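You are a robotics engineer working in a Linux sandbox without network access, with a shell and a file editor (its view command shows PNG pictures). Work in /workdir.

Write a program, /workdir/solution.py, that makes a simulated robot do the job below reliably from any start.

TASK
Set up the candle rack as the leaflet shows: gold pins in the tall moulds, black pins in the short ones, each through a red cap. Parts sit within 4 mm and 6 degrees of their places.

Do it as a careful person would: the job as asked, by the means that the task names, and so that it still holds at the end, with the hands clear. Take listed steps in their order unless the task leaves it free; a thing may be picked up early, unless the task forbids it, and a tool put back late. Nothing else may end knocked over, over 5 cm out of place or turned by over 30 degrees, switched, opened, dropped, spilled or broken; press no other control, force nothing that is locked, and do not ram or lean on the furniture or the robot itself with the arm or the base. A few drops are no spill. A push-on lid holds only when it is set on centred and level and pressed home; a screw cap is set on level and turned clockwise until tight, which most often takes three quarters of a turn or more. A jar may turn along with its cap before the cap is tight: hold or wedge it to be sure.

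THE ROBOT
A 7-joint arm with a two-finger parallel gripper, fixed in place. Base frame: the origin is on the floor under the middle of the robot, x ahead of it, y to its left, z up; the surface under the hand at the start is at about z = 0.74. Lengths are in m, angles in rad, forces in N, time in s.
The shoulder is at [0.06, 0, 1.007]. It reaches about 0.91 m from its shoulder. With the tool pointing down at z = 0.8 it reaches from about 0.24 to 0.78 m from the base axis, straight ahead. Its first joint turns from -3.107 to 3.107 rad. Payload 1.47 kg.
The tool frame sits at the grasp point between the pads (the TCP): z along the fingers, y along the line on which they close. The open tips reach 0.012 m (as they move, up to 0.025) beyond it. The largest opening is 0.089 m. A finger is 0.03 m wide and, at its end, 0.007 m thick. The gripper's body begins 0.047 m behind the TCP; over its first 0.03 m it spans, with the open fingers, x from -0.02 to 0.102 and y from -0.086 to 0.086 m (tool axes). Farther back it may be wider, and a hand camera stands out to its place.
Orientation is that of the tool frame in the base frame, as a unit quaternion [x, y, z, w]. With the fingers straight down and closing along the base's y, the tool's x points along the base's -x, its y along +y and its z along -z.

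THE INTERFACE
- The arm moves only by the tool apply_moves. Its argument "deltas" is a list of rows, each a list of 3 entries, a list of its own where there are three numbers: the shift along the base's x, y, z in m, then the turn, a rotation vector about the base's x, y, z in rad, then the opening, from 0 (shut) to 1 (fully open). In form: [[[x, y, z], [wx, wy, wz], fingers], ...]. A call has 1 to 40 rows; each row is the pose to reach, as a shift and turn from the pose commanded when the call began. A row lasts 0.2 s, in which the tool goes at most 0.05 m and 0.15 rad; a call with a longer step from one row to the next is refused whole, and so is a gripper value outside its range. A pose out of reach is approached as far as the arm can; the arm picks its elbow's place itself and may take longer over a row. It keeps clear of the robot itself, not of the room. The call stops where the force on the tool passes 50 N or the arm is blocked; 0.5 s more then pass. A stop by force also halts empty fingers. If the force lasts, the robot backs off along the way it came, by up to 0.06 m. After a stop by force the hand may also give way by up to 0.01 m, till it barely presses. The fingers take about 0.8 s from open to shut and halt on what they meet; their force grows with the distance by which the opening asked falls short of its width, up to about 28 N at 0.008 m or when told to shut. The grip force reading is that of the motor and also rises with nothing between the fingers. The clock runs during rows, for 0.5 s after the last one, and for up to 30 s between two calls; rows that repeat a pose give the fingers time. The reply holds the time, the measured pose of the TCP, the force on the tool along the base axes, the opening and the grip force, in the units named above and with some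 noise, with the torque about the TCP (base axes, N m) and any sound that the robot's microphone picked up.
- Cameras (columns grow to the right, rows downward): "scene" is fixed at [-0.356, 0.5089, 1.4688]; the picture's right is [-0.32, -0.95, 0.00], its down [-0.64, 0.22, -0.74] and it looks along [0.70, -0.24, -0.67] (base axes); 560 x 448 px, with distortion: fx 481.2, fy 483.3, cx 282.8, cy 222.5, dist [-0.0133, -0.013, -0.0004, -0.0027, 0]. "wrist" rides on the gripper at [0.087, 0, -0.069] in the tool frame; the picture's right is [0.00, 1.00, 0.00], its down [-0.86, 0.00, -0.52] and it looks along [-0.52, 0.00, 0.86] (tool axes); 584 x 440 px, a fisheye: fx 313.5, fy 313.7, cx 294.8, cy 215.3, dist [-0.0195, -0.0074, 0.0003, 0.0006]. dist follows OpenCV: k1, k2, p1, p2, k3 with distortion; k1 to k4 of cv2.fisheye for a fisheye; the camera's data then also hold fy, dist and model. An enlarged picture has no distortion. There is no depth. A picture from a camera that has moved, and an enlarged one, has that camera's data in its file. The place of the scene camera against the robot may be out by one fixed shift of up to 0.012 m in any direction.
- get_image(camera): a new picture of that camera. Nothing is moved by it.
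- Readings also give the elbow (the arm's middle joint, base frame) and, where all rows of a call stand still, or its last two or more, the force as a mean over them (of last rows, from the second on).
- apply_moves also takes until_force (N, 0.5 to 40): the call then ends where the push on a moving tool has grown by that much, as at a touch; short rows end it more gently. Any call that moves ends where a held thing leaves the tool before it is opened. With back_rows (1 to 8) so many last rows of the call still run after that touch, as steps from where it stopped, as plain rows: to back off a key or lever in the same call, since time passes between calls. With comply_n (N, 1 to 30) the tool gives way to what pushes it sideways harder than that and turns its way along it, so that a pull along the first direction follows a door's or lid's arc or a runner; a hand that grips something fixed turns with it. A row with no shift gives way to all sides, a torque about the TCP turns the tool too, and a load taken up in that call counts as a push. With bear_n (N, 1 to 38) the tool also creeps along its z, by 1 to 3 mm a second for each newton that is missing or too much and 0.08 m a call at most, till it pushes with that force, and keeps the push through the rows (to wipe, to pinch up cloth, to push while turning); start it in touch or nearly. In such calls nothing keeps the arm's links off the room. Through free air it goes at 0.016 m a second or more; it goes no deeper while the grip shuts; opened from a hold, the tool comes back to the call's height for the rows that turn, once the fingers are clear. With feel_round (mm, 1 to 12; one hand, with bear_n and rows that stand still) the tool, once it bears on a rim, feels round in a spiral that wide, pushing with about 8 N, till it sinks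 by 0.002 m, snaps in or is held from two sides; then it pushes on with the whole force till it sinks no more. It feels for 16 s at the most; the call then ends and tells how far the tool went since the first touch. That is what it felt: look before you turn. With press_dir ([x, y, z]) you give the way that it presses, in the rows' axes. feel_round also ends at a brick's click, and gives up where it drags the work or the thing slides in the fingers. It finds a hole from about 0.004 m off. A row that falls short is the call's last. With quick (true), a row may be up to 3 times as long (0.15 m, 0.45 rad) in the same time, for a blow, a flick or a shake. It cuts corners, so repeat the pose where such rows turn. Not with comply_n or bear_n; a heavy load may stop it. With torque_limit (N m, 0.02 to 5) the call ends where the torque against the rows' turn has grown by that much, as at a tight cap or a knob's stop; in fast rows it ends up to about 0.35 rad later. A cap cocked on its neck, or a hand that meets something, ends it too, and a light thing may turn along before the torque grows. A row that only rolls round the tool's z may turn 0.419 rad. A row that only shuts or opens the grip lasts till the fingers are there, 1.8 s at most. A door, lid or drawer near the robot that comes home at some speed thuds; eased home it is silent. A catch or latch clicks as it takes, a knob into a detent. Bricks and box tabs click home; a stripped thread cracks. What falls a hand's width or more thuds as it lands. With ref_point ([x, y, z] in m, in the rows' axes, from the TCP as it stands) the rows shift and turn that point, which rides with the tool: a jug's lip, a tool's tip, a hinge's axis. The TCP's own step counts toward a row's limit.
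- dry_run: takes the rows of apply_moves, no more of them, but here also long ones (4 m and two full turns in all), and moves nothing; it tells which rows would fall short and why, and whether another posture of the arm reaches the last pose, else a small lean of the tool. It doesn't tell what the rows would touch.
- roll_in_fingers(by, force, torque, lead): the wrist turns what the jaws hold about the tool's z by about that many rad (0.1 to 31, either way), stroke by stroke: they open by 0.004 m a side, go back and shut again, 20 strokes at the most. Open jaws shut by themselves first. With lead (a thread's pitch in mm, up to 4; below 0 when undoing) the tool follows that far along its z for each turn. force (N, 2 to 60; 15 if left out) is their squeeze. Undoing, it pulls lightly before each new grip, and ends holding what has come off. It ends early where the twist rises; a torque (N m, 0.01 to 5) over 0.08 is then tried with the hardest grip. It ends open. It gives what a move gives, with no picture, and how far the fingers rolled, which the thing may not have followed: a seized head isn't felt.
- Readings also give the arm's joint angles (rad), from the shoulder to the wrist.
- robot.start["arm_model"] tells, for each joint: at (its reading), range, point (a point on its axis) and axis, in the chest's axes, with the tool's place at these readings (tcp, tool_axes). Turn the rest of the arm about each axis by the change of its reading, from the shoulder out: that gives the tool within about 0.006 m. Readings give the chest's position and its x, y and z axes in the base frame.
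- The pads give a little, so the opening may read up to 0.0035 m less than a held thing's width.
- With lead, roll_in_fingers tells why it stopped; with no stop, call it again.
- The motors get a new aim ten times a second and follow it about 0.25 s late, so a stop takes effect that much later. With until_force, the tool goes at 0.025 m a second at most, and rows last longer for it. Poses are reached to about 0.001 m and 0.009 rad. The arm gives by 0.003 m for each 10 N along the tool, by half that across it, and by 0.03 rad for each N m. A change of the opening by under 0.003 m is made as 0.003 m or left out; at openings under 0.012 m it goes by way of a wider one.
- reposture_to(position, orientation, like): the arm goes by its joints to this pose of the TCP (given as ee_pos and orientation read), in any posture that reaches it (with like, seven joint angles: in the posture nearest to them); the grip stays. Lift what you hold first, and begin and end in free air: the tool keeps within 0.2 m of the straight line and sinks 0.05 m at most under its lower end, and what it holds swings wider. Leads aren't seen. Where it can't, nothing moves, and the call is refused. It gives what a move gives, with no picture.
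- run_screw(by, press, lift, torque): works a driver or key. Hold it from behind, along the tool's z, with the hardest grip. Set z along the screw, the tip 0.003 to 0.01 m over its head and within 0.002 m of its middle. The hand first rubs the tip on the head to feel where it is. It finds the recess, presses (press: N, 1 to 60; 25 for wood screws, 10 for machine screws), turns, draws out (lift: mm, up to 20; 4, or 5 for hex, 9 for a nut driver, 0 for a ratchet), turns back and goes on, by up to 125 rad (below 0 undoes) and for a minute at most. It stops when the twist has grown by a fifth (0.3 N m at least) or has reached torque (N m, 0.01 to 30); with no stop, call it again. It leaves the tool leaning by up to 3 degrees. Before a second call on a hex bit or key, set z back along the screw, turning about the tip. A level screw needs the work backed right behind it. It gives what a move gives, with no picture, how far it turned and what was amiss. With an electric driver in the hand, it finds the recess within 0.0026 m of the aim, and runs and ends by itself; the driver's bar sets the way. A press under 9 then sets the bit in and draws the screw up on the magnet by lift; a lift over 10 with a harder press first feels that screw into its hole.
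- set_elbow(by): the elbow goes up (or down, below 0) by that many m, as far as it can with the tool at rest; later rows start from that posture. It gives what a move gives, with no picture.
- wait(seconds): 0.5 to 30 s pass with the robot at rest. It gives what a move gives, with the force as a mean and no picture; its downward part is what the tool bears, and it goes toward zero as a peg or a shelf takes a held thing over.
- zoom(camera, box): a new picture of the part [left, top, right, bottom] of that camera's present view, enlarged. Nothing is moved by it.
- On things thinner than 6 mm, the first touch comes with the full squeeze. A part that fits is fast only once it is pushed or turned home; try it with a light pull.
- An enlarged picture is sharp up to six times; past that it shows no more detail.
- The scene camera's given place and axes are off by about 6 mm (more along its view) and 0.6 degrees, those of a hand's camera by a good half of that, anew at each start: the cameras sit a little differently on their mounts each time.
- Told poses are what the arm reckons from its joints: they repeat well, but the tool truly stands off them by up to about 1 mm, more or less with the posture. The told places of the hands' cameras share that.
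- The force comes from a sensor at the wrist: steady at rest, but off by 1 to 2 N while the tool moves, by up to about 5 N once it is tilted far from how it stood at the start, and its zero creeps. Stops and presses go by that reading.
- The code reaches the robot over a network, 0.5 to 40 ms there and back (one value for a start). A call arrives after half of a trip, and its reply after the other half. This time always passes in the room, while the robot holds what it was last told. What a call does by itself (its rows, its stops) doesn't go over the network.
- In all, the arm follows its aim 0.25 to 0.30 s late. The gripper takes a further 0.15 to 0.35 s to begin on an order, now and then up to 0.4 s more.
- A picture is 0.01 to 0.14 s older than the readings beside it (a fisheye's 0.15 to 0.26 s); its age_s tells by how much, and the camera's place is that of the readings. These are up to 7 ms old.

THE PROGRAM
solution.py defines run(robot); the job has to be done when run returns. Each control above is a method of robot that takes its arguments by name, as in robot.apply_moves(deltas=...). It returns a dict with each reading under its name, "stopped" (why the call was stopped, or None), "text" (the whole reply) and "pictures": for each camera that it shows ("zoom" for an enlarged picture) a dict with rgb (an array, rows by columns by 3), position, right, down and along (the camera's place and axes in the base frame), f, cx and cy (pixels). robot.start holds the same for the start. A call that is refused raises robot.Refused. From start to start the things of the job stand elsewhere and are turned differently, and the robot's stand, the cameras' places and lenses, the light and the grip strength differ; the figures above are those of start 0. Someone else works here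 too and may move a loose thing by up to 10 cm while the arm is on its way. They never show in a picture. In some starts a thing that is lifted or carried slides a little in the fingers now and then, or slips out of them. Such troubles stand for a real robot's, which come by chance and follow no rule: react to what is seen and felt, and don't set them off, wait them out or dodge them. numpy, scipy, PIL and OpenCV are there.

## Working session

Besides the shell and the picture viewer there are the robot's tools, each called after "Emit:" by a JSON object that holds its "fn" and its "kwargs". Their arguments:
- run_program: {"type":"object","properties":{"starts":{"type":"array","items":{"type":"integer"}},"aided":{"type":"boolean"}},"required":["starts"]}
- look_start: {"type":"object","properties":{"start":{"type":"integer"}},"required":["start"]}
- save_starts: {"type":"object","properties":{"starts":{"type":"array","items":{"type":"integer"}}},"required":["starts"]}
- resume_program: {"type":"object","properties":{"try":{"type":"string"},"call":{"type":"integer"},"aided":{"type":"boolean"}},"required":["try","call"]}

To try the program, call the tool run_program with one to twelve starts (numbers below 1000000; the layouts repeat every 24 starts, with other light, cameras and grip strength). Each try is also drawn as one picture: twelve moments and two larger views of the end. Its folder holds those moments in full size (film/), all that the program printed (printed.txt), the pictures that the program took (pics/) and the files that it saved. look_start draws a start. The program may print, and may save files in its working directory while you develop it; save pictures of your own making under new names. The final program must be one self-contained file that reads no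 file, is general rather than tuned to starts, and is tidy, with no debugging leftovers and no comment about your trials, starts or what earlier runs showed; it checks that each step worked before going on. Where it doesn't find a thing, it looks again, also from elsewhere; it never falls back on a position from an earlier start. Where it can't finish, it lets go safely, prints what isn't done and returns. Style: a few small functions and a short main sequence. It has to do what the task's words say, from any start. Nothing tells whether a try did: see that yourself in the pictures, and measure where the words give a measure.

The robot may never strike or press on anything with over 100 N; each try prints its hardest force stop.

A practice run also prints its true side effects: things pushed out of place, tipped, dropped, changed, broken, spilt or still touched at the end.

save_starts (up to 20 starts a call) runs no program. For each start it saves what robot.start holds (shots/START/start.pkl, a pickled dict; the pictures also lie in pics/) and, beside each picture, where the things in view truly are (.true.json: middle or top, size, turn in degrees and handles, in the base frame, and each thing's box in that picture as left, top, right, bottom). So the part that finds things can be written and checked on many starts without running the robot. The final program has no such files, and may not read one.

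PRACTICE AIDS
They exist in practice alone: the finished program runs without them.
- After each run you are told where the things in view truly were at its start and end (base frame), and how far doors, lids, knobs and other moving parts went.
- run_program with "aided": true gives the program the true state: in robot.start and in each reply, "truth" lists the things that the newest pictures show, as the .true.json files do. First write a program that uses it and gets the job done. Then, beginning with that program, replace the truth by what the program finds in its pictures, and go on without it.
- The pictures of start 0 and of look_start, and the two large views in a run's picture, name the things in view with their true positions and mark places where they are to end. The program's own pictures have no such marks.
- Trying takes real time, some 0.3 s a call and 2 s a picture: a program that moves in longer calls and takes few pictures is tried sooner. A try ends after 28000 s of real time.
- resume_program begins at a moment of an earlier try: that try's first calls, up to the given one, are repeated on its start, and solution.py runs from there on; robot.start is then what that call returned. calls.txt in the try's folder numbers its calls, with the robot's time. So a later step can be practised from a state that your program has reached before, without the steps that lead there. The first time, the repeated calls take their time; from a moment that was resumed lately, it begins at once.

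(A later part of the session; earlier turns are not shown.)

```bash
cd /workdir; cat src/b_vision.py src/c_arm.py
```

```text
def fingertip(opening):
    """How far the fingertips reach beyond the TCP at that opening."""
    return np.interp(opening / MM, [0, 18, 36, 49, 58, 71, 89], [24, 24.7, 23.9, 22.4, 20.9, 18.2, 12]) * MM


def hand_shape(opening):
    """The gripper and its camera in the tool frame."""
    pad, tip = opening / 2 / MM, fingertip(opening) / MM
    finger = [(15, 7, 13, 0), (15, 13, 36, 13), (13, 21, 52, 36), (9, 34, 62, 46), (8, 48 - pad / 8, 95, 56)]
    return Shape(*(box(-x, x, s * pad, s * (pad + y), tip - back, tip - front)
                   for x, y, back, front in finger for s in (1, -1)),
                 box(-23, 23, -50, 50, -85, -47), box(-40, 40, -52, 52, -230, -85),
                 box(-56, -30, -18, 18, -130, -78), box(71, 103, -12, 12, -88, -54), box(40, 80, -6, 6, -125, -80))


# ---------------------------------------------------------------- vision

class View:
    """A picture, its camera, and what of the robot stands in it. `mount` corrects the camera's told pose."""

    def __init__(self, picture, mount, hand=()):
        self.picture, self.mount, self.hand = picture, mount, list(hand)
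        self.image = cv2.GaussianBlur(picture['rgb'].astype(np.float32), (0, 0), 0.8)
        self.told = pose(picture['position'])
        self.told[:3, :3] = Rotation.from_matrix(np.transpose([picture[k] for k in ('right', 'down', 'along')])).as_matrix()

    @property
    def eye(self):
        return (self.told @ self.mount)[:3, 3]

    def project(self, points, mount=None):
        q = apply(inverse(self.told @ (self.mount if mount is None else mount)), points)
        if self.picture.get('model') == 'fisheye':
            r = np.hypot(q[..., 0], q[..., 1]) + 1e-9
            angle = np.minimum(np.arctan2(r, q[..., 2]), 1.5)
            scale = angle * np.polyval([*self.picture['dist'][::-1], 1], angle ** 2) / r
        else:
            scale = 1 / np.maximum(q[..., 2], MM)
        f = self.picture['f']
        return q[..., :2] * scale[..., None] * [f, self.picture.get('fy', f)] + [self.picture['cx'], self.picture['cy']]

    def sample(self, pixels, image=None):
        pixels = pixels.astype(np.float32)
        return cv2.remap(self.image if image is None else image, pixels[..., 0], pixels[..., 1],
                         cv2.INTER_LINEAR, borderMode=cv2.BORDER_REPLICATE)

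    def frames(self, points):
        pixels = self.project(points)
        return ((pixels > 4) & (pixels < np.array(self.image.shape[1::-1]) - 5)).all(-1)

    def sees(self, points, others=(), own=None, margin=MM):
        """Which points lie in the picture, hidden neither by the hand, nor by others, nor by their own thing."""
        seen, ways = self.frames(points), unit(self.eye - points)
        lengths = np.linalg.norm(points - self.eye, axis=1, keepdims=True) - 0.04
        steps = np.minimum(np.arange(2.5 * MM, lengths.max(initial=0.01), 2 * MM + margin), lengths)[..., None]
        for thing, gap in [(t, margin) for t in (*self.hand, *others)] + [(own, -0.1 * MM)] * bool(own):
            size = np.linalg.norm(thing.shape.high - thing.shape.low) / 2 + gap
            near = seen & (np.linalg.norm(np.cross(thing.middle - points, ways), axis=1) < size)
            seen[near] = thing.distance(points[near, None] + ways[near, None] * steps[near], 2 * margin).min(1) > gap
        return seen

    def colour(self, points):
        return np.median(self.sample(self.project(points)[None])[0], axis=0)

    def directions(self, blur):
        """The direction of the picture's edges, as a doubled angle, spread over so many pixels."""
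        down, right = np.gradient(self.image, axis=(0, 1))
        field = np.dstack([(right ** 2 - down ** 2).sum(-1), 2 * (right * down).sum(-1)])
        return cv2.GaussianBlur(field / (np.linalg.norm(field, axis=-1, keepdims=True) + 30), (0, 0), blur)

    def edges_near(self, points, tangents, reach):
        """The picture's edges within `reach` (m) of a model's: their pixels and normals, and which were found."""
        pixels = self.project(points)
        along = unit(self.project(points + 0.1 * MM * tangents) - pixels)
        across = along[:, ::-1] * [1, -1]
        span = max(2.0, reach * self.picture['f'] / np.linalg.norm(points.mean(0) - self.eye))
        steps = np.arange(-np.ceil(span) - 2, np.ceil(span) + 2.1, 0.5)
        line = pixels[:, None] + steps[:, None] * across[:, None]
        profile = sum(self.sample(line + k * along[:, None]) for k in (-2, -1, 0, 1, 2)) / 5
        slope = np.linalg.norm(profile[:, 2:] - profile[:, :-2], axis=-1)
        before, middle, after, steps = slope[:, :-2], slope[:, 1:-1], slope[:, 2:], steps[2:-2]
        peaks = middle * (middle >= before) * (middle > after)
        best = np.arange(len(points)), (peaks * np.exp(-(steps / span) ** 2)).argmax(1)
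        bend = np.minimum(before[best] - 2 * middle[best] + after[best], -1e-6)
        offset = steps[best[1]] + np.clip(0.25 * (before[best] - after[best]) / bend, -0.5, 0.5)
        return pixels + offset[:, None] * across, across, peaks[best] > 2.5


def visible_edges(thing, view, others):
    """Points and tangents, in the thing's frame, of those of its edges and flanks that the view shows."""
    shape = thing.shape
    eye = apply(inverse(thing.T), view.eye)
    ways = unit(eye - shape.points)
    keep = (shape.on_top == (ways[:, 2] > 0)) | ((shape.normals * ways).sum(1) > 0.05)
    points, tangents = shape.points[keep], np.cross(UP, shape.normals[keep])
    for k in np.flatnonzero(shape.round & ~shape.hole & (shape.halves[:, 2] > 0.02)):
        (radius, _, half), level = shape.halves[k], (eye - shape.centres[k]) * [1, 1, 0]
        angle = np.arccos(min(1, radius / np.linalg.norm(level)))
        flanks = [shape.centres[k] + radius * apply(pose(turn=side * angle * UP), unit(level)) + z * UP
                  for side in (1, -1) for z in np.arange(2 * MM - half, half - 4 * MM, 4 * MM)]
        points, tangents = np.vstack([points, flanks]), np.vstack([tangents, [UP] * len(flanks)])
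    seen = view.sees(apply(thing.T, points), others, thing)
    return points[seen], tangents[seen]


def solve(residuals, count, scale):
    """Robust least squares; the unknowns are in units of their prior spread."""
    x = np.zeros(count)
    r0 = residuals(x)
    J = np.stack([(residuals(0.01 * e) - r0) / 0.01 for e in np.eye(count)], 1)
    for _ in range(12):
        weight = 0.1 / scale ** 2 / (1 + ((r0 + J @ x) / scale) ** 2) ** 2
        x = -np.linalg.solve(J.T * weight @ J + np.eye(count), J.T * weight @ r0)
    return x


def fit(thing, views, spread, others=(), reaches=(3, 1.5, 0.7, 0.4), mount_spread=(0,) * 6):
    """Moves a thing (by about `spread`: mm and degrees in its own frame) till its edges lie on those in the views.

    With a mount_spread the camera's mount is fitted too. Returns which of its edge points match.
    """
    spreads = np.array([*spread, *mount_spread]) * np.tile([MM] * 3 + [DEG] * 3, 2)
    free = np.flatnonzero(spreads)
    models = [(view, *visible_edges(thing, view, others)) for view in views]
    models = [model for model in models if len(model[1]) > 8]
    if not models:
        return np.array([False])
    mount, top = views[0].mount, thing.shape.high[2] * UP

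    def changes(x):
        d = np.zeros(12)
        d[free] = x * spreads[free]
        return thing.T @ pose(top + d[:3], d[3:6]) @ pose(-top), mount @ pose(d[6:9], d[9:])

    def residuals(x):
        T, M = changes(x)
        return np.concatenate([np.where(found, ((view.project(apply(T, points), M) - pixels) * across).sum(1), 1e3)
                               for (view, points, _), (pixels, across, found) in zip(models, matches)])

    for reach in reaches:
        matches = [view.edges_near(apply(thing.T, points), tangents @ thing.T[:3, :3].T, reach * MM)
                   for view, points, tangents in models]
        pixel = np.mean([np.linalg.norm(thing.T[:3, 3] - view.eye) / view.picture['f'] for view, _, _ in models])
        scale = max(0.7, 0.5 * reach * MM / pixel)
        thing.T, mount[:] = changes(solve(residuals, len(free), scale))
    return np.abs(residuals(np.zeros(len(free)))) < max(0.8, 0.2 * MM / pixel)


def likeliest(things, views, spread, others=(), **options):
    """Fits each of the things and returns the one that explains the views best, after the share of it that matches."""
    matches, thing = max(((fit(thing, views, spread, others, **options), thing) for thing in things),
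                         key=lambda pair: (pair[0] - 0.4).sum())
    return matches.sum() / (len(matches) + 10), thing


def seek(kind, views, poses, axes, reach, others=()):
    """Tries a kind at these poses, each shifted by up to `reach` along two axes. Returns the most promising things."""
    steps = np.linspace(-reach, reach, 25)
    shifts = np.array(list(itertools.product(steps, steps))) @ axes
    scores = np.zeros((len(poses), len(shifts)))
    for view in views:
        field = view.directions(reach / 20 * view.picture['f'] / np.linalg.norm(poses[0][:3, 3] - view.eye))
        for score, T in zip(scores, poses):
            points, tangents = visible_edges(Thing(kind, T), view, others)
            if len(points) > 8:
                points, tangents = apply(T, points), tangents @ T[:3, :3].T
                x, y = unit(view.project(points + 0.1 * MM * tangents) - view.project(points)).T
                seen = view.sample(view.project(points + shifts[:, None]), field)
                score += (seen[..., 0] * (y * y - x * x) - seen[..., 1] * 2 * x * y).sum(1) / len(points) ** 0.5
    peaks = scores * (scores == maximum_filter(scores.reshape(-1, 25, 25), (1, 3, 3)).reshape(scores.shape))
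    best = zip(*np.unravel_index(np.argsort(-peaks, axis=None)[:60], peaks.shape))
    things = [Thing(kind, shifted(poses[k], shifts[n])) for k, n in best]
    return [t for t in things if all(np.linalg.norm(t.middle - other.middle) > 0.025 for other in others)][:8] or things[:1]


# For each kind: the mix of red, green and blue in which it outshines the mat, the heights of its plainest
# edges above the table (mm), the height at which it rests (mm), and a test of the colour just inside these edges.
LOOKS = {
    'plate': ((1, -0.5, -0.5), (23,), 14, lambda r, g, b: r > 1.15 * g),
    'rack': ((1, 0, 0), (24, 54), 0, lambda r, g, b: r > 1.2 * b),
    'leaflet': ((0.3, 0, 0.7), (0,), 0, lambda r, g, b: min(r, b) > 0.75 * g > 60),
    'tall mould': ((1, 0, 0), (110,), 0, lambda r, g, b: r < 1.4 * g and b > 0.7 * g),
    'short mould': ((1, 0, 0), (72,), 0, lambda r, g, b: r < 1.4 * g and b > 0.7 * g),
    'gold pin': ((1, 0, -0.5), (3,), 0, lambda r, g, b: b < 0.6 * g and r < 1.8 * g),
    'black pin': ((1.5, -2, 0), (3,), 0, lambda r, g, b: 0.75 * g < r < 1.35 * g and 0.75 * g < b < 110),
    'cap': ((1, -0.5, -0.5), (13,), 0, lambda r, g, b: r > 1.7 * g),
}


def level_grid(centre, z, span, step):
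    axis = np.arange(-span, span, step)
    return np.stack(np.meshgrid(centre[0] + axis, centre[1] + axis, [z]), -1)[:, :, 0]


def spot(kind, views, table, centre, span, step, yaws=(0.0,), count=1):
    """Slides a kind's outline over the views, as seen from above. Returns the best (score, thing) pairs."""
    tint, heights, rest, _ = LOOKS[kind]
    shape, contrast = SHAPES[kind], 30 if kind == 'leaflet' else 8
    grid = level_grid(centre, table, span, step)
    fields, outlines = [], []
    for height in heights:
        plane, field, cover = grid + height * MM * UP, 0, 0
        for view in views:
            framed = view.frames(plane)[..., None]
            tinted = cv2.GaussianBlur(view.picture['rgb'] @ np.float32(tint), (0, 0), step / (3 * MM))
            flat = cv2.GaussianBlur(view.sample(view.project(plane), tinted), (0, 0), 0.6)
            slope = np.stack(np.gradient(flat)[::-1], -1) * framed
            field, cover = field + slope / np.sqrt((slope ** 2).sum(-1, keepdims=True) + contrast ** 2), cover + framed
        fields.append(np.float32(field / np.maximum(1, cover)))
        level = (np.abs(shape.points[:, 2] - (height - rest) * MM) < 1.5 * MM) & (shape.on_top == (height > 0))
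        level &= shape.distance(shape.points + MM * (2 * UP - shape.normals)) > 0 if height else shape.points[:, 1] == 0
        outlines.append((shape.points[level], shape.normals[level]))
    radius = int(np.hypot(*shape.high[:2]) / step) + 2
    scores = np.zeros((len(yaws), *grid.shape[:2]), np.float32)
    for score, yaw in zip(scores, yaws):
        turn = pose(turn=yaw * UP)
        for field, (points, normals) in zip(fields, outlines):
            kernel = np.zeros((2 * radius + 1, 2 * radius + 1, 2), np.float32)
            columns, rows = (np.rint(apply(turn, points)[:, :2] / step).astype(int) + radius).T
            np.add.at(kernel, (rows, columns), -apply(turn, normals)[:, :2] / sum(len(p) for p, _ in outlines))
            score += sum(cv2.filter2D(field[..., k], -1, kernel[..., k], borderType=cv2.BORDER_CONSTANT) for k in (0, 1))
    best, found = scores.max(0), []
    for _ in range(count):
        at = np.unravel_index(best.argmax(), best.shape)
        found.append((best[at], Thing(kind, pose(grid[at] + rest * MM * UP, yaws[scores[:, at[0], at[1]].argmax()] * UP))))
        cv2.circle(best, (int(at[1]), int(at[0])), int(0.02 / step), -1, -1)
    return found


def spot_parts(views, table, known, least=0.6):
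    """The moulds, pins and caps that stand on the table in these views, apart from the known things."""
    candidates = [(score, part, view) for kind in COUNTS if kind != 'plate' for view in views
                  for score, part in spot(kind, [view], table, view.eye, 0.39, 1.5 * MM, count=COUNTS[kind] + 3)
                  if score > least]
    parts = []
    for score, part, view in sorted(candidates, key=lambda c: -c[0]):
        colour_fits, shape = LOOKS[part.kind][3], part.shape
        rim = shape.on_top & (np.hypot(*shape.points.T[:2]) > shape.high[0] - 0.1 * MM)
        inset = 1.5 * MM if 'mould' in part.kind else 3.5 * MM
        face = apply(part.T, shape.points[rim] - inset * shape.normals[rim])
        if (all(apart(part.T, other.T) > 0.03 for other in parts) and colour_fits(*view.colour(face))
                and view.sees(face, known + parts).mean() > 0.6
                and all(other.distance(face).min() > 0 for other in known)):
            fit(part, [view], (2, 2, 0, 0, 0, 0), known + parts, reaches=(1.5, 1))
            parts.append(part)
    return parts


def tealness(image):
    return (image[..., 1:].min(-1) - image[..., 0]) / (image.sum(-1) + 20)


def off_mat(view):
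    """Which pixels do not show the teal mat."""
    teal, light = tealness(view.image), view.image.sum(-1)
    usual = cv2.medianBlur(np.uint8(light / 3), 15) * 3.0
    return np.uint8((teal < 0.45 * np.median(teal[teal > 0.04])) | (light < 0.7 * usual))


def mat_outline(views, grid):
    """The polygon round all points of the grid that show as mat."""
    shown = sum(view.frames(grid) & (view.sample(view.project(grid), off_mat(view)) == 0) for view in views)
    wide = cv2.morphologyEx(np.uint8(shown > 0), cv2.MORPH_OPEN, np.ones((9, 9)))
    return cv2.convexHull(np.float32(grid[wide > 0][:, :2]))


def depth_in(outline, points):
    return np.array([cv2.pointPolygonTest(outline, (x, y), True) for x, y in points[:, :2]])


def strays(views, grid, outline, known):
    """The places where something that is not known hides the mat, the largest first."""
    hides, shows = np.zeros((2, *grid.shape[:2]), int)
    inside = depth_in(outline, grid.reshape(-1, 3)).reshape(hides.shape) > 0.015
    for view in views:
        framed = inside & view.frames(grid) & (np.linalg.norm(grid - view.eye, axis=-1) < 0.6)
        off = framed & (view.sample(view.project(grid), off_mat(view)) > 0)
        unknown = off.copy()
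        unknown[off] = view.sees(grid[off], known, margin=0.01)
        unknown = cv2.dilate(np.uint8(unknown), np.ones((5, 5))) > 0
        hides, shows = hides + unknown, shows + (framed & ~off & ~unknown)
    count, labels = cv2.connectedComponents(np.uint8((hides > 1) & (hides > shows)))
    blobs = sorted((grid[labels == k] for k in range(1, count)), key=len, reverse=True)
    return [blob.mean(0) for blob in blobs if len(blob) > 30]


# ---------------------------------------------------------------- the arm

SHOULDER = np.array([0.06, 0.0, 1.007])
FULL_OPENING = 0.0888
FINGERS_DOWN = np.diag([1.0, -1.0, -1.0, 1.0])
MOST_TWIST, MOST_LEAN = 140 * DEG, 64 * DEG


def bearing(position):
    return np.arctan2(*(position - SHOULDER)[1::-1])


def radius_of(position):
    return np.hypot(*(position - SHOULDER)[:2])


def around(angle, radius, z):
    return np.array([SHOULDER[0] + radius * np.cos(angle), SHOULDER[1] + radius * np.sin(angle), z])


def hand_pose(position, twist=0.0, lean=0.0):
    """With no twist the camera is on the side away from the robot; with a lean the fingers point to that side."""
    return pose(position, (bearing(position) + twist) * UP) @ pose(turn=(0, -lean, 0)) @ FINGERS_DOWN


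def twist_of(T):
    return wrap(yaw_of(T) - bearing(T[:3, 3]))


def wrist_of(T):
    """The wrist joint lies 0.247 m behind the TCP and 0.076 m off its axis, toward the shoulder."""
    behind = apply(T, (0, 0, -0.247))
    return behind + 0.076 * unit(np.cross(T[:3, 2], np.cross(SHOULDER - behind, T[:3, 2])))


def reachable(T):
    return np.linalg.norm(wrist_of(T) - SHOULDER) < 0.637


def comfortable(T):
    return (reachable(T) and abs(twist_of(T)) < MOST_TWIST and lean_of(T @ FINGERS_DOWN) < MOST_LEAN
            and radius_of(apply(T, (0, 0, -0.247))) > 0.2)


def forearm(T):
    """Points on the forearm's axis, with the elbow up."""
    wrist = wrist_of(T)
    elbow = (wrist + SHOULDER) / 2 + np.sqrt(max(0, 0.32 ** 2 - np.sum((wrist - SHOULDER) ** 2) / 4)) * UP
    return np.linspace(wrist, elbow, 8)


def drawn_in(T):
    """The pose, moved toward the robot till it is in reach."""
    while not reachable(T):
        T = shifted(T, 2 * MM * unit((SHOULDER - T[:3, 3]) * [1, 1, 0]))
    return T


def sweep(A, B, step=0.03):
    """Poses from A to B, round the shoulder, that start and end gently."""
    def polar(T):
        rest = pose(turn=-yaw_of(T) * UP) @ T @ FINGERS_DOWN
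        return np.array([bearing(T[:3, 3]), radius_of(T[:3, 3]), T[2, 3], twist_of(T), *cv2.Rodrigues(rest[:3, :3])[0][:, 0]])

    a, b = polar(A), polar(B)
    d = b - a
    length = np.linalg.norm([d[0] * max(a[1], b[1]), d[1], d[2]])
    turn = max(abs(d[0] + d[3]), abs(d[3])) + np.linalg.norm(d[4:])
    count = int(np.ceil(np.pi / 2 * max(length / step, turn / 0.13)))
    way = [a + d * (1 - np.cos(np.pi * k / count)) / 2 for k in range(1, count + 1)]
    return [drawn_in(pose(around(*c[:3]), (c[0] + c[3]) * UP) @ pose(turn=c[4:]) @ FINGERS_DOWN) for c in way]


def clearance(poses, skin, things):
    """The least distance of the things from the forearm and from a skin (tool frame) at these poses of the tool."""
    points, axis = np.concatenate([apply(T, skin) for T in poses]), np.concatenate([forearm(T) for T in poses])
    return min((min(t.distance(points, 0.03).min(), t.distance(axis, 0.085).min() - 0.055) for t in things), default=0.03)


class Arm:
    """The robot, and what it holds: `held` lies at `grip` in the tool frame."""

    def __init__(self, robot):
        self.robot, self.mount = robot, np.eye(4)
        self.held, self.grip, self.opening = None, None, FULL_OPENING
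        self.note(robot.start)
        self.camera = inverse(self.T) @ View(robot.start['pictures']['wrist'], self.mount).told
        self.lens = robot.start['pictures']['wrist']

    def note(self, reply):
        self.T, self.width = pose(reply['ee_pos']), reply['width']
        self.T[:3, :3] = Rotation.from_quat(reply['orientation']).as_matrix()
        if self.held:
            self.held.T = self.T @ self.grip

    def unfold(self, T):
        """Goes to that pose in the plain posture, elbow up."""
        self.note(self.robot.reposture_to(position=T[:3, 3].tolist(), like=[bearing(T[:3, 3]), -0.4, 0, 2.0, 0, 1.4, 0],
                                          orientation=Rotation.from_matrix(T[:3, :3]).as_quat().tolist()))

    def follow(self, poses, **options):
        """Moves through the poses. Returns whether the asked force stopped the move."""
        for first in range(0, len(poses), 38):
            rows = [[(T[:3, 3] - self.T[:3, 3]).tolist(), cv2.Rodrigues(T[:3, :3] @ self.T[:3, :3].T)[0][:, 0].tolist(),
                     self.opening / FULL_OPENING] for T in poses[first:first + 38]]
            reply = self.robot.apply_moves(deltas=rows + rows[-1:] * 2, **options)
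            self.note(reply)
            stop = reply['stopped'] or ''
            if 'left the tool' in stop:
                kind, self.held = self.held.kind if self.held else 'part', None
                raise Trouble(f'the {kind} slipped out of the fingers')
            if 'as was asked' in stop:
                return True
            if stop:
                raise Trouble(stop)
        return False

    def open(self, opening):
        self.opening, self.held = min(opening, FULL_OPENING), None
        self.follow([self.T])

    def shut(self):
        self.opening = 0.0
        self.follow([self.T] * 3)

    def skin(self):
        points = hand_shape(max(self.width, 0)).skin()
        return np.vstack([points, apply(self.grip, self.held.shape.skin())]) if self.held else points

    def travel(self, goal, things, floor):
        """Goes up till the hand and its load are above `floor` and clear of the things, across, and down to the goal."""
        skin = self.skin()
        lowest = min((skin @ T[2, :3]).min() for T in (self.T, goal))
        for height in max(self.T[2, 3], goal[2, 3], floor - lowest) + np.arange(0, 0.2, 0.025):
            up, over = (shifted(T, (height - T[2, 3]) * UP) for T in (self.T, goal))
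            across = sweep(up, over)
            if clearance(across + [drawn_in(over)], skin, things) > 0.015:
                break
        else:
            raise Trouble('there is no free way for the hand')
        self.follow(sweep(self.T, up, 0.02) + across + sweep(over, goal, 0.025))
        if np.linalg.norm(self.T[:3, 3] - drawn_in(goal)[:3, 3]) > 0.01:
            raise Trouble('the arm fell short of its aim')

    def bring(self, goal, point=(0, 0, 0), tolerance=0.4 * MM):
        """Goes to a goal nearby, level at the greater height, and corrects till that point of the tool is there."""
        rise = (goal[2, 3] - self.T[2, 3]) * UP
        corner = shifted(self.T, rise) if rise[2] > 0 else shifted(goal, -rise)
        self.follow(sweep(self.T, corner, 0.015) + sweep(corner, goal, 0.015))
        for _ in range(5):
            error = apply(goal, point) - apply(self.T, point)
            if np.linalg.norm(error * [1, 1, 0.2]) < tolerance:
                break
            self.follow([shifted(self.T, 0.8 * error)])

    def lower(self, depth, force):
        """Goes down by that depth, slowly at both ends. Returns whether a touch stopped it."""
        slow = np.arange(1, 10) * MM
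        depths = np.linspace(0, depth, int(depth / MM) + 2)[1:] if depth < 0.03 else \
            [*slow, *np.linspace(0.01, depth - 0.01, 19), *(depth - slow[-2::-1]), depth]
        return self.follow([shifted(self.T, -d * UP) for d in depths], until_force=force)

    def rise(self, height):
        self.follow(sweep(self.T, shifted(self.T, height * UP), 0.015))

    def look(self, *things):
        """A view from the wrist: the whole picture, or an enlarged one of these things."""
        hand = [Thing('hand', self.T, hand_shape(max(self.width, 0)))]
        if not things:
            return View(self.robot.get_image(camera='wrist')['pictures']['wrist'], self.mount, hand)
        wide = View(self.lens, self.mount)
        wide.told = self.T @ self.camera
        pixels = np.concatenate([wide.project(apply(thing.T, thing.shape.points)) for thing in things])
        size = np.array(wide.image.shape[1::-1])
        half = np.clip(np.ptp(pixels, axis=0).max() / 2 + 22, 48, 200)
        middle = np.clip((pixels.min(0) + pixels.max(0)) / 2, half, size - half)
        frame = [int(v) for v in (*(middle - half), *(middle + half))]
        return View(self.robot.zoom(camera='wrist', box=frame)['pictures']['zoom'], self.mount, hand)
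```

```bash
cd /workdir; cat src/d_bench.py
```

```text
# ---------------------------------------------------------------- what stands where

class Bench:
    """What is known of the table: `fixed` things, the `built` rack with all that is in it, and `loose` parts."""

    def __init__(self, arm):
        self.arm, self.table, self.mat = arm, 0.74, None
        self.fixed, self.built, self.loose = [], [], []
        self.sector = self.mat_sector(View(arm.robot.start['pictures']['scene'], np.eye(4)))
        self.centre = around(np.mean(self.sector), 0.45, 0)

    def others(self, *but):
        return [t for t in self.fixed + self.built + self.loose if t not in but]

    def missing(self):
        """The kinds of which not all parts are accounted for."""
        return [kind for kind, count in COUNTS.items() if sum(t.kind == kind for t in self.others()) < count]

    def travel(self, goal):
        self.arm.travel(goal, self.others(), self.table + 0.15)

    def mat_sector(self, view):
        """The bearings between which the scene camera shows the mat."""
        angles = np.arange(-130, 131, 5) * DEG
        points = np.array([[around(a, r, self.table) for r in np.arange(0.3, 0.75, 0.02)] for a in angles])
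        on_mat = angles[((tealness(view.sample(view.project(points))) > 0.04) & view.frames(points)).mean(1) > 0.2]
        return (on_mat.min(), on_mat.max()) if len(on_mat) > 8 else (-90 * DEG, 90 * DEG)

    def overview(self, attempt=0):
        """Views from a far and a near row along the mat; later attempts look from other places."""
        angles = np.linspace(self.sector[0] + 0.2, self.sector[1] - 0.2, 4 + attempt)
        if bearing(self.arm.T[:3, 3]) > angles.mean():
            angles = angles[::-1]
        views = []
        self.arm.shut()
        for radius, lean, row in [(0.54 - 0.04 * attempt, 25, angles), (0.34 + 0.03 * attempt, 20, angles[::-1])]:
            for angle in row:
                self.travel(hand_pose(around(angle, radius, self.table + 0.34), 0, lean * DEG))
                views.append(self.arm.look())
        return views

    def circle(self, thing, stations=((120, 0), (0, 0), (-120, 0))):
        """Enlarged views of a thing, with the hand at each of these twists and leans (degrees)."""
        views, skin = [], self.arm.skin()
        for twist, lean in stations:
            T = drawn_in(hand_pose(thing.middle, twist * DEG, lean * DEG) @ pose(-apply(self.arm.camera, (0, 0, 0.31))))
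            while clearance([T], skin, self.others()) < 0.02:
                T = drawn_in(shifted(T, 0.02 * UP))
            self.travel(T)
            views.append(self.arm.look(thing))
        return views

    def find(self, kind, views, yaws=np.arange(0, 180, 3) * DEG, raised=0.0):
        return spot(kind, views, self.table + raised, self.centre, 0.65, 4 * MM, yaws)[0][1]

    def calibrate(self):
        """Fits the wrist camera's mount and the table's height on the plate, seen from all sides."""
        for attempt in range(3):
            views = self.overview(attempt)
            plate = self.find('plate', views)
            both = self.circle(plate, [(0, 25), (60, 0), (120, 0), (0, 0), (-60, 0), (-120, 0)]) + views
            self.arm.mount[:] = np.eye(4)
            fit(plate, both, (10, 10, 10, 0, 0, 3), reaches=(15, 12, 10, 8, 6, 4, 3, 1.5, 0.7, 0.4),
                mount_spread=(5, 5, 8, 1, 1, 1))
            if fit(plate, both, (1, 1, 1, 0, 0, 1), reaches=(0.7, 0.4), mount_spread=(1,) * 6).mean() > 0.6:
                self.table = plate.T[2, 3] - LOOKS['plate'][2] * MM
                self.fixed = [Thing('trestle', plate.T)]
                self.mat = mat_outline(views, level_grid(self.centre, self.table, 0.7, 4 * MM))
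                return views
        raise Trouble('the plate was not found')

    def find_rack(self, views):
        """Finds the rack, with its y pointing away from the robot, and the leaflet behind it."""
        for attempt in range(1, 4):
            rack = self.find('rack', views)
            if fit(rack, views, (5, 5, 0, 0, 0, 2), reaches=(6, 3, 2, 1)).mean() > 0.4:
                away = bearing(rack.T[:3, 3]) - np.pi / 2
                self.built = [Thing('rack', facing(rack.T, away))]
                self.fixed.append(self.find('leaflet', views, away + np.arange(-70, 70, 1.5) * DEG))
                return
            views = self.overview(attempt)
        raise Trouble('the rack was not found')

    def shift_rack(self, change):
        for thing in self.built:
            thing.T = change @ thing.T

    def follow_rack(self, views):
        """Finds the rack again, by its plate once that is on."""
        old = self.built[:2][-1]
        found = self.find(old.kind, views, raised=40 * MM * (old.kind == 'plate'))
        guesses = [Thing(old.kind, old.T), Thing(old.kind, facing(found.T, yaw_of(old.T)))]
        share, new = likeliest(guesses, views, (5, 5, 0, 0, 0, 2), reaches=(6, 3, 2, 1))
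        if share > 0.35:
            self.shift_rack(new.T @ inverse(old.T))

    def find_plate(self, views):
        """Finds the plate on its trestle, on the table, on the rack or aslant."""
        guesses = [self.find('plate', views, raised=z * MM) for z in (0, -14, 15, 30, 45)]
        share, plate = likeliest(guesses, views, (5, 5, 8, 6, 6, 3), self.built, reaches=(10, 8, 6, 4, 3, 2, 1, 1))
        if share > 0.45:
            self.loose.append(plate)

    def identify(self, place, views):
        """Finds which of the missing parts rests near that place, and how."""
        rests = [(h * DEG, LYING) for h in range(0, 360, 10)] + [(0, UPRIGHT), (0, UPSIDE_DOWN)]
        guesses = [guess for kind in self.missing() if kind != 'plate' for guess in
                   seek(kind, views, [resting(kind, place, *rest) for rest in rests], np.eye(3)[:2], 0.045, self.others())]
        if guesses:
            share, part = likeliest(guesses, views, (3, 3, 3, 3, 3, 0), self.others(), reaches=(6, 4, 3, 1.5, 1, 0.7))
            if share > 0.5:
                self.loose.append(part)

    def find_fallen(self, views):
        """Looks closely at whatever else lies on the mat, and at the top of the rack, while a part is missing."""
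        grid, visited = level_grid(self.centre, self.table + 8 * MM, 0.7, 4 * MM), []
        while self.missing() and len(visited) < 10:
            places = [p for p in strays(views, grid, self.mat, self.others())
                      if radius_of(p) < 0.9 and all(np.linalg.norm(p - q) > 0.015 for q in visited)]
            if not places:
                break
            visited.append(places[0])
            self.arm.open(FULL_OPENING)
            place = places[0] - 8 * MM * UP
            self.identify(place, self.circle(Thing('patch', pose(place))))
        if self.missing() and len(self.built) > 1:
            plate = self.built[1]
            self.arm.open(FULL_OPENING)
            close = self.circle(plate)
            for x, y in HOLES:
                self.identify(apply(plate.T, np.array([x, y, 9]) * MM), close)

    def survey(self, views=None):
        """Finds the rack and all loose parts anew, looking from other places while a part is missing."""
        for attempt in range(3):
            views = views or self.overview(attempt)
            self.loose = []
            self.follow_rack(views)
            if 'plate' in self.missing():
                self.find_plate(views)
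            for part in spot_parts(views, self.table, self.others()):
                if part.kind in self.missing():
                    self.loose.append(part)
            self.find_fallen(views)
            if not self.missing():
                return
            views = None

    def notice(self, view):
        """Takes note of parts that stand where none was known."""
        for part in spot_parts([view], self.table, self.others(), least=0.75):
            if all(apart(part.T, t.T) > 0.02 for t in self.loose):
                self.loose.append(part)

    def free_spots(self, part):
        """Places for the part on the mat, well in reach; the roomiest and nearest first."""
        spots = np.array([around(a, r, self.table) for a in np.arange(*self.sector, 2 * DEG) for r in np.arange(0.38, 0.67, 0.02)])
        room = np.min([t.distance(spots + 3 * MM * UP, 0.12) for t in self.others(part)], axis=0)
        worth = np.minimum(room, depth_in(self.mat, spots) - 0.04) - 0.05 * np.linalg.norm(spots - part.middle, axis=1)
        for _ in range(12):
            best = spots[worth.argmax()]
            worth[np.linalg.norm(spots - best, axis=1) < 0.05] = -1
            yield best
```

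```bash
cd /workdir; cat src/e_job.py; cat src/z_debug.py; cat dev/stress.py
```

```text
# ---------------------------------------------------------------- choosing a hold

# For each kind, in mm: its width between the fingers, the room left beside it when they are open, how far the
# fingertips reach below its top, how far above its seat it may first meet something, and how far above that it is eyed.
HANDLING = {
    'plate': (37, 10, 20, 17, 72),
    'tall mould': (44, 7, 32, 39, 15),
    'short mould': (44, 7, 28, 39, 15),
    'gold pin': (4, 13, 19, 106, 12),
    'black pin': (4, 13, 19, 68, 12),
    'cap': (52, 7, 10.5, 32, 45),
}
HANDLING = {kind: np.array(sizes) * MM for kind, sizes in HANDLING.items()}
# Where along its length a lying part may be held.
ALONG = {'mould': (0.6, 0.8, 0.4, 0.2), 'pin': (0.42, 0.55), 'cap': (0.5, 1.2)}
# Leans of the hand (degrees) at which a part is taken: to be seated, to be turned up, and only to be moved.
SEAT_LEANS, TURN_LEANS, MOVE_LEANS = (0, 8, 15), (48, 55, 60, 40, -30), (0, 15, -15, 24, 32, -30, 40, 48)


def finger_points(kind, posture):
    """Poses of a resting part, each with a point that the lowest corner of the fingers may go to."""
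    height, bite = SHAPES[kind].high[2], HANDLING[kind][2]
    if posture != LYING:
        for depth in (bite, 7.5 * MM) if kind == 'plate' else (bite,):
            yield resting(kind, np.zeros(3), 0, posture), (height - depth) * UP
        return
    for share, heading in itertools.product(ALONG[kind.split()[-1]], (np.pi, 0)):
        T = resting(kind, np.zeros(3), heading, LYING)
        yield T, np.maximum(apply(T, share * height * UP) * [1, 1, 0.25], [-1, -1, 2.5 * MM])


def grips(kind, posture, leans):
    """Ways to hold a part that rests like that, each as the part's pose in the tool frame."""
    width = HANDLING[kind][0]
    for lean, (T, corner) in itertools.product(np.array(leans) * DEG, finger_points(kind, posture)):
        sine = np.sin(lean)
        edge = corner + 0.015 * abs(sine) * (1 - abs(sine)) * UP
        grip = inverse(pose(edge, (0, -lean, 0)) @ FINGERS_DOWN @ pose((0.015 * sine, 0, -fingertip(width)))) @ T
        if kind == 'plate' or hand_shape(width + 6 * MM).distance(apply(grip, SHAPES[kind].points)).min() > 2 * MM:
            yield grip


def spins(kind, T):
    """The poses, turned about its own axis, that are all the same to a part."""
    step = 180 if kind == 'plate' or posture_of(T) == LYING else 15
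    return [T @ pose(turn=angle * DEG * UP) for angle in range(0, 360, step)]


def best_pose(bench, part, poses, grip, gap, lift=0.03):
    """Of these poses of the part, the one that leaves the open hand most room. None if there is no room at any."""
    width = HANDLING[part.kind][0]
    skin = np.vstack([hand_shape(width + 2 * gap).skin(), hand_shape(width).skin()])
    best, most = None, -1
    for place in sorted(poses, key=lambda place: abs(twist_of(place @ inverse(grip)))):
        T = place @ inverse(grip)
        penalty = 3 * MM * abs(twist_of(T))
        if (most < 0.015 - penalty and comfortable(T) and reachable(shifted(T, lift * UP))
                and (apply(T, skin)[:, 2] + 0.1 * skin[:, 2]).min() > bench.table + 3 * MM):
            room = clearance([T], skin, [t for t in bench.others(part) if t.kind == 'rack' or apart(t.T, place) > 0.01])
            if room > 2 * MM and min(room, 0.015) - penalty > most:
                best, most = place, min(room, 0.015) - penalty
    return best


def free_pose(bench, part, grip, posture):
    """A pose in which the part can be put down with that grip, and taken up again better. None if there is none."""
    kind, gap = part.kind, HANDLING[part.kind][1]
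    if kind == 'plate':
        return best_pose(bench, part, spins(kind, bench.fixed[0].T), grip, gap)
    for place in bench.free_spots(part):
        headings = bearing(place) + np.arange(120, 241, 30) * DEG if posture == LYING else [0]
        poses = [resting(kind, place, heading, posture) for heading in headings]
        T = best_pose(bench, part, [T for rest in poses for T in spins(kind, rest)], grip, gap)
        if T is not None and min(t.distance(apply(T, part.shape.skin())).min() for t in bench.others(part)) > 0.015:
            again = next(grips(kind, posture, TURN_LEANS if posture else SEAT_LEANS))
            if best_pose(bench, part, spins(kind, T), again, gap) is not None:
                return T
    return None


def plan(bench, part, seat):
    """Chooses how to take the part: to its seat if it can go there, else turned toward upright, else to a better place.

    Returns the grip, the room beside the open fingers, the part's pose for that grip, and its goal (None for the seat).
    """
    kind, posture = part.kind, posture_of(part.T)
    _, room, _, entry, above = HANDLING[kind]
    for aim, leans in (posture - 1, TURN_LEANS if posture else SEAT_LEANS), (posture, MOVE_LEANS):
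        for gap, grip in itertools.product((room, room / 2.5), grips(kind, posture, leans[:1] if kind == 'plate' else leans)):
            T = best_pose(bench, part, spins(kind, part.T), grip, gap, 0.05)
            if T is None:
                continue
            if aim < UPRIGHT:
                if best_pose(bench, part, spins(kind, seat), grip, room, entry + above) is not None:
                    return grip, gap, T, None
            elif (goal := free_pose(bench, part, grip, aim)) is not None:
                return grip, gap, T, goal
    raise Trouble(f'the hand has no room at the {kind}')


# ---------------------------------------------------------------- picking and placing

SEARCH = np.array([(0, 0), (1, 0), (-1, 0), (0, 1), (0, 0), (0, -1), (2, 0), (-2, 0)]) * MM


def sunk(part, T):
    """How far the fingers reach below the part's top with the tool at T."""
    tip = fingertip(HANDLING[part.kind][0])
    return part.top - apply(T, [(0.015, 0, tip), (-0.015, 0, tip)])[:, 2].min()


def eye_part(bench, part):
    """Measures a loose part from just above, and makes sure that it is the way up that it was taken to be."""
    guesses = [part]
    if posture_of(part.T) == LYING:
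        spread = (0.5, 3, 3, 3, 1, 0)
    elif part.kind == 'plate':
        spread = (3, 3, 0.5, 0.3, 0.3, 1)
    else:
        spread = (3, 3, 0.5, 0, 0, 0)
        guesses.append(Thing(part.kind, part.T @ pose(part.shape.high[2] * UP, (0, np.pi, 0))))
    share, found = likeliest(guesses, [bench.arm.look(part)], spread, bench.others(part))
    if share < 0.42:
        raise Trouble(f'the {part.kind} is not where it was')
    part.T = found.T
    return found is part


def pick(bench, part, seat):
    """Looks at the part and takes it. Returns where to put it down first, or None if it can go to its seat."""
    arm, width = bench.arm, HANDLING[part.kind][0]
    grip, gap, part.T, goal = plan(bench, part, seat)
    T = part.T @ inverse(grip)
    arm.open(width + 2 * gap)
    bench.travel(shifted(T, max(sunk(part, T) + 0.02, bench.table + 0.185 - T[2, 3]) * UP))
    bench.notice(arm.look())
    for _ in range(2):
        grip, gap, part.T, goal = plan(bench, part, seat)
        T, arm.opening = part.T @ inverse(grip), width + 2 * gap
        bench.travel(shifted(T, (sunk(part, T) + 0.02) * UP))
        if eye_part(bench, part):
            break
    else:
        raise Trouble(f'it is not clear which way up the {part.kind} is')
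    T = part.T @ inverse(grip)
    arm.bring(shifted(T, (sunk(part, T) + 4 * MM) * UP), tolerance=0.8 * MM)
    if arm.lower(arm.T[2, 3] - T[2, 3], 4):
        if arm.T[2, 3] - T[2, 3] > 4 * MM:
            raise Trouble(f'a finger met something at the {part.kind}')
        arm.rise(2.5 * MM)
    arm.shut()
    if not max(width - 4.5 * MM, MM) < arm.width < width + 3 * MM:
        raise Trouble(f'the fingers did not get the {part.kind}')
    arm.held, arm.grip = part, inverse(arm.T) @ part.T
    arm.grip[1, 3] = 0
    bench.loose.remove(part)
    return goal


def measure_grip(arm, view):
    """Finds how the part really lies in the fingers: it may have slid or swung."""
    part, axes = arm.held, arm.T[:3, [0, 2]].T
    spread = np.array([2, 1, 2, 0.5, 1.5, part.kind == 'plate'])
    share, found = likeliest(seek(part.kind, [view], [part.T], axes, 0.015), [view], spread)
    unslid = fit(part, [view], spread * [1, 1, 0, 1, 1, 1]).mean()
    if max(share, unslid) < 0.45:
        pads, views = arm.T @ pose((0, 0, 0.01)), [view, arm.look()]
        swung = [pads @ pose(turn=(0, a * DEG, 0)) @ inverse(pads) @ part.T for a in range(-24, 25, 3)]
        share, found = likeliest(seek(part.kind, views, swung, axes, 0.02), views, spread)
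    if max(share, unslid) < 0.38:
        raise Trouble(f'the {part.kind} is not seen in the fingers')
    if share > unslid + 0.05 or np.linalg.norm(found.middle - part.middle) > 3 * MM and share > unslid - 0.05:
        part.T = found.T
    arm.grip = inverse(arm.T) @ part.T


def let_go(bench, things):
    arm, part = bench.arm, bench.arm.held
    arm.open(arm.width + 1.6 * HANDLING[part.kind][1])
    things.append(part)
    arm.rise(sunk(part, arm.T) + 0.035)


def set_down(bench, goal):
    arm, part = bench.arm, bench.arm.held
    bench.travel(shifted(goal, 0.02 * UP) @ inverse(arm.grip))
    arm.lower(0.033, 3)
    part.T = goal
    let_go(bench, bench.loose)


def eye_seat(bench, base):
    """From above the seat, measures the held part and the thing that is to take it."""
    arm, part = bench.arm, bench.arm.held
    views = [arm.look()]
    if part.kind != 'plate':
        views.append(arm.look(part) if base.kind == 'plate' else arm.look(part, base))
    measure_grip(arm, views[-1])
    seen, whole = Thing(base.kind, base.T), base.kind in ('rack', 'plate')
    if fit(seen, views, (2, 2, 0.5, 0, 0, 0.7 * whole), bench.others(base) + [part]).mean() < 0.35:
        raise Trouble(f'the {base.kind} is not where it was')
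    if whole:
        bench.shift_rack(seen.T @ inverse(base.T))
    base.T = seen.T


def insert(bench, base, seat_on):
    """Lowers the held part into its seat, which lies at `seat_on` in the frame of `base`, and lets go."""
    arm, part = bench.arm, bench.arm.held
    _, gap, _, entry, above = HANDLING[part.kind]
    seat = best_pose(bench, part, spins(part.kind, base.T @ seat_on), arm.grip, gap, entry + above)
    if seat is None:
        raise Trouble(f'the hand has no room to seat the {part.kind}')
    seat_on, lookout = inverse(base.T) @ seat, pose((0.045 * (part.kind == 'plate'), 0, entry + above))
    bench.travel(seat @ lookout @ inverse(arm.grip))
    for attempt, aside in enumerate(SEARCH):
        if attempt % 4 == 0:
            if attempt:
                arm.bring(base.T @ seat_on @ lookout @ inverse(arm.grip), tolerance=3 * MM)
            eye_seat(bench, base)
        seat = base.T @ seat_on @ pose((*aside, 0))
        arm.bring(shifted(seat, (entry + 2.5 * MM) * UP) @ inverse(arm.grip), arm.grip[:3, 3])
        arm.lower(part.T[2, 3] - seat[2, 3] + 4 * MM, 5 if part.kind == 'plate' else 3)
        if part.T[2, 3] - seat[2, 3] < 3.5 * MM:
            part.T = base.T @ seat_on
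            let_go(bench, bench.built)
            return
        arm.rise(max(0, seat[2, 3] + entry + 2.5 * MM - part.T[2, 3]))
    raise Trouble(f'the {part.kind} does not go in')


def is_seated(bench, part, view):
    seen = Thing(part.kind, part.T)
    share = fit(seen, [view], (1.5, 1.5, 1.5, 0, 0, 0.5 * (part.kind == 'plate')), bench.others(part)).mean()
    return share > 0.35 and np.linalg.norm(seen.middle - part.middle) < 3.5 * MM


def clear_hand(bench):
    """Puts down what the hand holds, or else frees the fingers, and draws back."""
    arm, part = bench.arm, bench.arm.held
    if not part:
        arm.open(arm.width + 0.012)
        arm.rise(0.05)
        return
    for posture in range(3):
        if (goal := free_pose(bench, part, arm.grip, posture)) is not None:
            return set_down(bench, goal)
    raise Trouble(f'there is no free place for the {part.kind}')


def install(bench, kind, base, seat_on):
    """Puts one part of that kind into its seat and checks that it sits there; after a mishap all is looked at anew."""
    mishap = False
    for _ in range(16):
        try:
            if mishap:
                clear_hand(bench)
                bench.survey()
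                mishap = False
            parts = [t for t in bench.loose if t.kind == kind]
            if not parts:
                break
            part = min(parts, key=lambda t: posture_of(t.T) + radius_of(t.middle))
            goal = pick(bench, part, base.T @ seat_on)
            if goal is not None:
                set_down(bench, goal)
                continue
            insert(bench, base, seat_on)
            if is_seated(bench, part, bench.arm.look(part)):
                return part
            bench.built.remove(part)
            raise Trouble(f'the {kind} is not in its seat')
        except Trouble as trouble:
            print(f'{trouble}; looking again')
            mishap = True
    raise Trouble(f'a {kind} could not be put in')


def assemble(bench):
    rack = bench.built[0]
    plate = install(bench, 'plate', rack, pose(54 * MM * UP))
    holes = inverse(plate.T) @ facing(plate.T, yaw_of(rack.T))
    moulds = [install(bench, 'tall mould' if y > 0 else 'short mould', plate, holes @ pose(np.array([x, y, -30]) * MM))
              for x, y in HOLES]
    for mould in moulds:
        install(bench, 'gold pin' if mould.kind == 'tall mould' else 'black pin', mould, pose(4 * MM * UP))
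    for mould in moulds:
        install(bench, 'cap', mould, pose((mould.shape.high[2] - 9 * MM) * UP))


def run(robot):
    arm = Arm(robot)
    bench = Bench(arm)
    try:
        arm.unfold(hand_pose(around(bearing(arm.T[:3, 3]), 0.4, bench.table + 0.36)))
        views = bench.calibrate()
        bench.find_rack(views)
        bench.survey(views)
        assemble(bench)
        arm.rise(0.1)
    except (Trouble, robot.Refused) as trouble:
        print('Not done:', trouble)


# ================================================================ DEVELOPMENT ONLY
import pickle as _pickle, sys as _sys, time as _time, traceback as _tb
_LOG, _CALLS, _DRAW, _STATES = [], [], [], {}
_print = print
def _r(a, n=1): return np.round(np.asarray(a, float), n).tolist()
def log(*a): _LOG.append(f'[{len(_CALLS)}] ' + ' '.join(str(x) for x in a))
def print(*a): log('PRINT', *a); _print(f'[{len(_CALLS)}]', *[str(x).replace('; looking again', '') for x in a])
class _Rec:
    def __init__(s, robot): s._r = robot; s.start = robot.start; s.Refused = robot.Refused
    def __getattr__(s, name):
        def call(**kw):
            rep = getattr(s._r, name)(**kw)
            lean = dict(rep)
            if 'pictures' in rep: lean['pictures'] = {c: {k: v for k, v in p.items() if k != 'rgb'} for c, p in rep['pictures'].items()}
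            _CALLS.append((name, kw, lean))
            if rep.get('stopped') and 'as was asked' not in rep['stopped']: log('STOP', rep['stopped'], rep.get('ee_pos'))
            return rep
        return call
def _d(T0, T): D = inverse(T0) @ T; return 'd %s %s' % (_r(D[:3, 3] / MM), _r(cv2.Rodrigues(D[:3, :3])[0].ravel() / DEG))
def _at(t): return 'at %s' % _r(t.middle / MM) + (' axis %s' % _r(t.T[:3, 2], 2) if t.T[2, 2] < .99 else '')
_fit, _ALL = fit, []
def fit(thing, views, spread, others=(), **kw):
    T0 = thing.T.copy(); m = _fit(thing, views, spread, others, **kw)
    who = _sys._getframe(1).f_code.co_name
    if who == '<genexpr>': _ALL.append((thing, m, T0))
    elif who != 'spot_parts':
        log(' fit', who, thing.kind, 'q%.2f' % m.mean(), _d(T0, thing.T), _at(thing))
        if _DRAW: _DRAW[0](len(_CALLS), who, thing, views, others, m.mean())
    return m
_likeliest = likeliest
def likeliest(things, views, spread, others=(), **kw):
    _ALL.clear(); q, f = _likeliest(things, views, spread, others, **kw); who = _sys._getframe(1).f_code.co_name
    mine = [a for a in _ALL if a[0] is f][0]; merit = lambda a: (a[1] - .4).sum()
    rivals = [a for a in _ALL if a[0].kind != f.kind or a[0].T[:3, 2] @ f.T[:3, 2] < .9]
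    rival = max(rivals, key=merit) if rivals else None
    log(' fit', 'L_' + who, f.kind, 'q%.2f' % q, 'm%d' % merit(mine), _d(mine[2], f.T), _at(f), ('rival %s m%d' % (rival[0].kind, merit(rival))) if rival else '')
    if _DRAW: _DRAW[0](len(_CALLS), 'L_' + who, f, views, others, q)
    return q, f
_cal = Bench.calibrate
def _cl(self):
    r = _cal(self)
    if not _DRAW: np.save('mount.npy', self.arm.mount)
    return r
Bench.calibrate = _cl
_sv = Bench.survey
def _survey(self, views=None):
    log('SURVEY'); _sv(self, views); log(' surveyed; missing', self.missing(), [(t.kind, posture_of(t.T)) for t in self.loose if posture_of(t.T)])
Bench.survey = _survey
_strays = strays
def strays(*a): r = _strays(*a); log(' strays', [_r(p[:2] / MM, 0) for p in r]); return r
_lower = Arm.lower
def _lw(self, depth, force):
    T0 = self.T.copy(); hit = _lower(self, depth, force); c = _CALLS[-1][2]
    pt = self.grip[:3, 3] if self.held else np.zeros(3)
    log(' lower', _r(depth / MM), 'hit' if hit else 'free', 'moved', _r((apply(self.T, pt) - apply(T0, pt)) / MM), 'F', c['force'], 'w', c['width'])
    return hit
Arm.lower = _lw
_bring = Arm.bring
def _br(self, goal, point=(0, 0, 0), **kw):
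    n = len(_CALLS); _bring(self, goal, point, **kw)
    log(' bring', len(_CALLS) - n, 'calls err', _r((apply(goal, point) - apply(self.T, point)) / MM, 2), _r(cv2.Rodrigues(goal[:3, :3] @ self.T[:3, :3].T)[0].ravel() / DEG))
Arm.bring = _br
_pick = pick
def _hand(T): return 'twist %d lean %d' % (twist_of(T) / DEG, np.arcsin(np.clip(-T[2, 0], -1, 1)) / -DEG)
def pick(bench, part, seat):
    log('PICK', part.kind, _at(part), 'r', _r(radius_of(part.middle), 3))
    _STATES[len(_CALLS)] = dict(table=bench.table, sector=bench.sector, mat=bench.mat, part=bench.loose.index(part), seat=seat, **{k: [(t.kind, t.T) for t in getattr(bench, k)] for k in ('fixed', 'built', 'loose')})
    r = _pick(bench, part, seat); arm = bench.arm
    log(' held', _hand(arm.T), 'w', arm.width, '' if r is None else 'to %s posture %d %s' % (_r(r[:2, 3] / MM, 0), posture_of(r), _hand(r @ inverse(arm.grip)))); return r
_spot_parts = spot_parts
def spot_parts(views, table, known, **kw):
    r = _spot_parts(views, table, known, **kw)
    log(' spot', len(views), ' '.join('%s(%d,%d)' % (p.kind[0] + p.kind[-1], *(p.T[:2, 3] / MM)) for p in r)); return r
_run = run
def run(robot):
    t = _time.time()
    try: _run(_Rec(robot))
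    except Exception: log(_tb.format_exc()); _print(_tb.format_exc()[-700:])
    _print('calls', len(_CALLS), 'real', round(_time.time() - t))
    if not _DRAW:
        open('log.txt', 'w').write('\n'.join(_LOG) + '\n')
        st = dict(robot.start); st['pictures'] = {c: {k: v for k, v in p.items() if k != 'rgb'} for c, p in st['pictures'].items()}
        _pickle.dump((st, _CALLS), open('calls.pkl', 'wb')); _pickle.dump(_STATES, open('states.pkl', 'wb'))

# practice only: drop some parts on purpose, to exercise the recovery
_P = {'plate': .3, 'tall mould': .35, 'short mould': .35, 'gold pin': .35, 'black pin': .35, 'cap': .2}
_RNG, _DROPS = [], []
_insert = insert
def insert(bench, base, seat_on):
    arm, part = bench.arm, bench.arm.held
    if not _RNG: _RNG.append(np.random.default_rng(int(abs(arm.robot.start['ee_pos'][0] * 1e4) + abs(arm.robot.start['pictures']['scene']['f'] * 100)) + SEED))
    rng = _RNG[0]
    if rng.random() < _P[part.kind] and len(_DROPS) < 6 and _DROPS[-1:] != [len(bench.built)]:
        _DROPS.append(len(bench.built))
        tilt = rng.uniform(-1, 1) * {'plate': 4, 'cap': 60}.get(part.kind, 14) * DEG
        h = rng.uniform(0.07, 0.14) + 0.06 * (part.kind == 'cap')
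        up = drawn_in(shifted(arm.T, h * UP)); arm.follow(sweep(arm.T, up, 0.02))
        arm.follow(sweep(arm.T, drawn_in(arm.T @ pose(turn=(0, tilt, 0)))))
        log('DROP', part.kind, _at(part), 'tilt', round(tilt / DEG)); arm.open(arm.width + 0.03)
        raise Trouble(f'dropped {part.kind}')
    return _insert(bench, base, seat_on)
```

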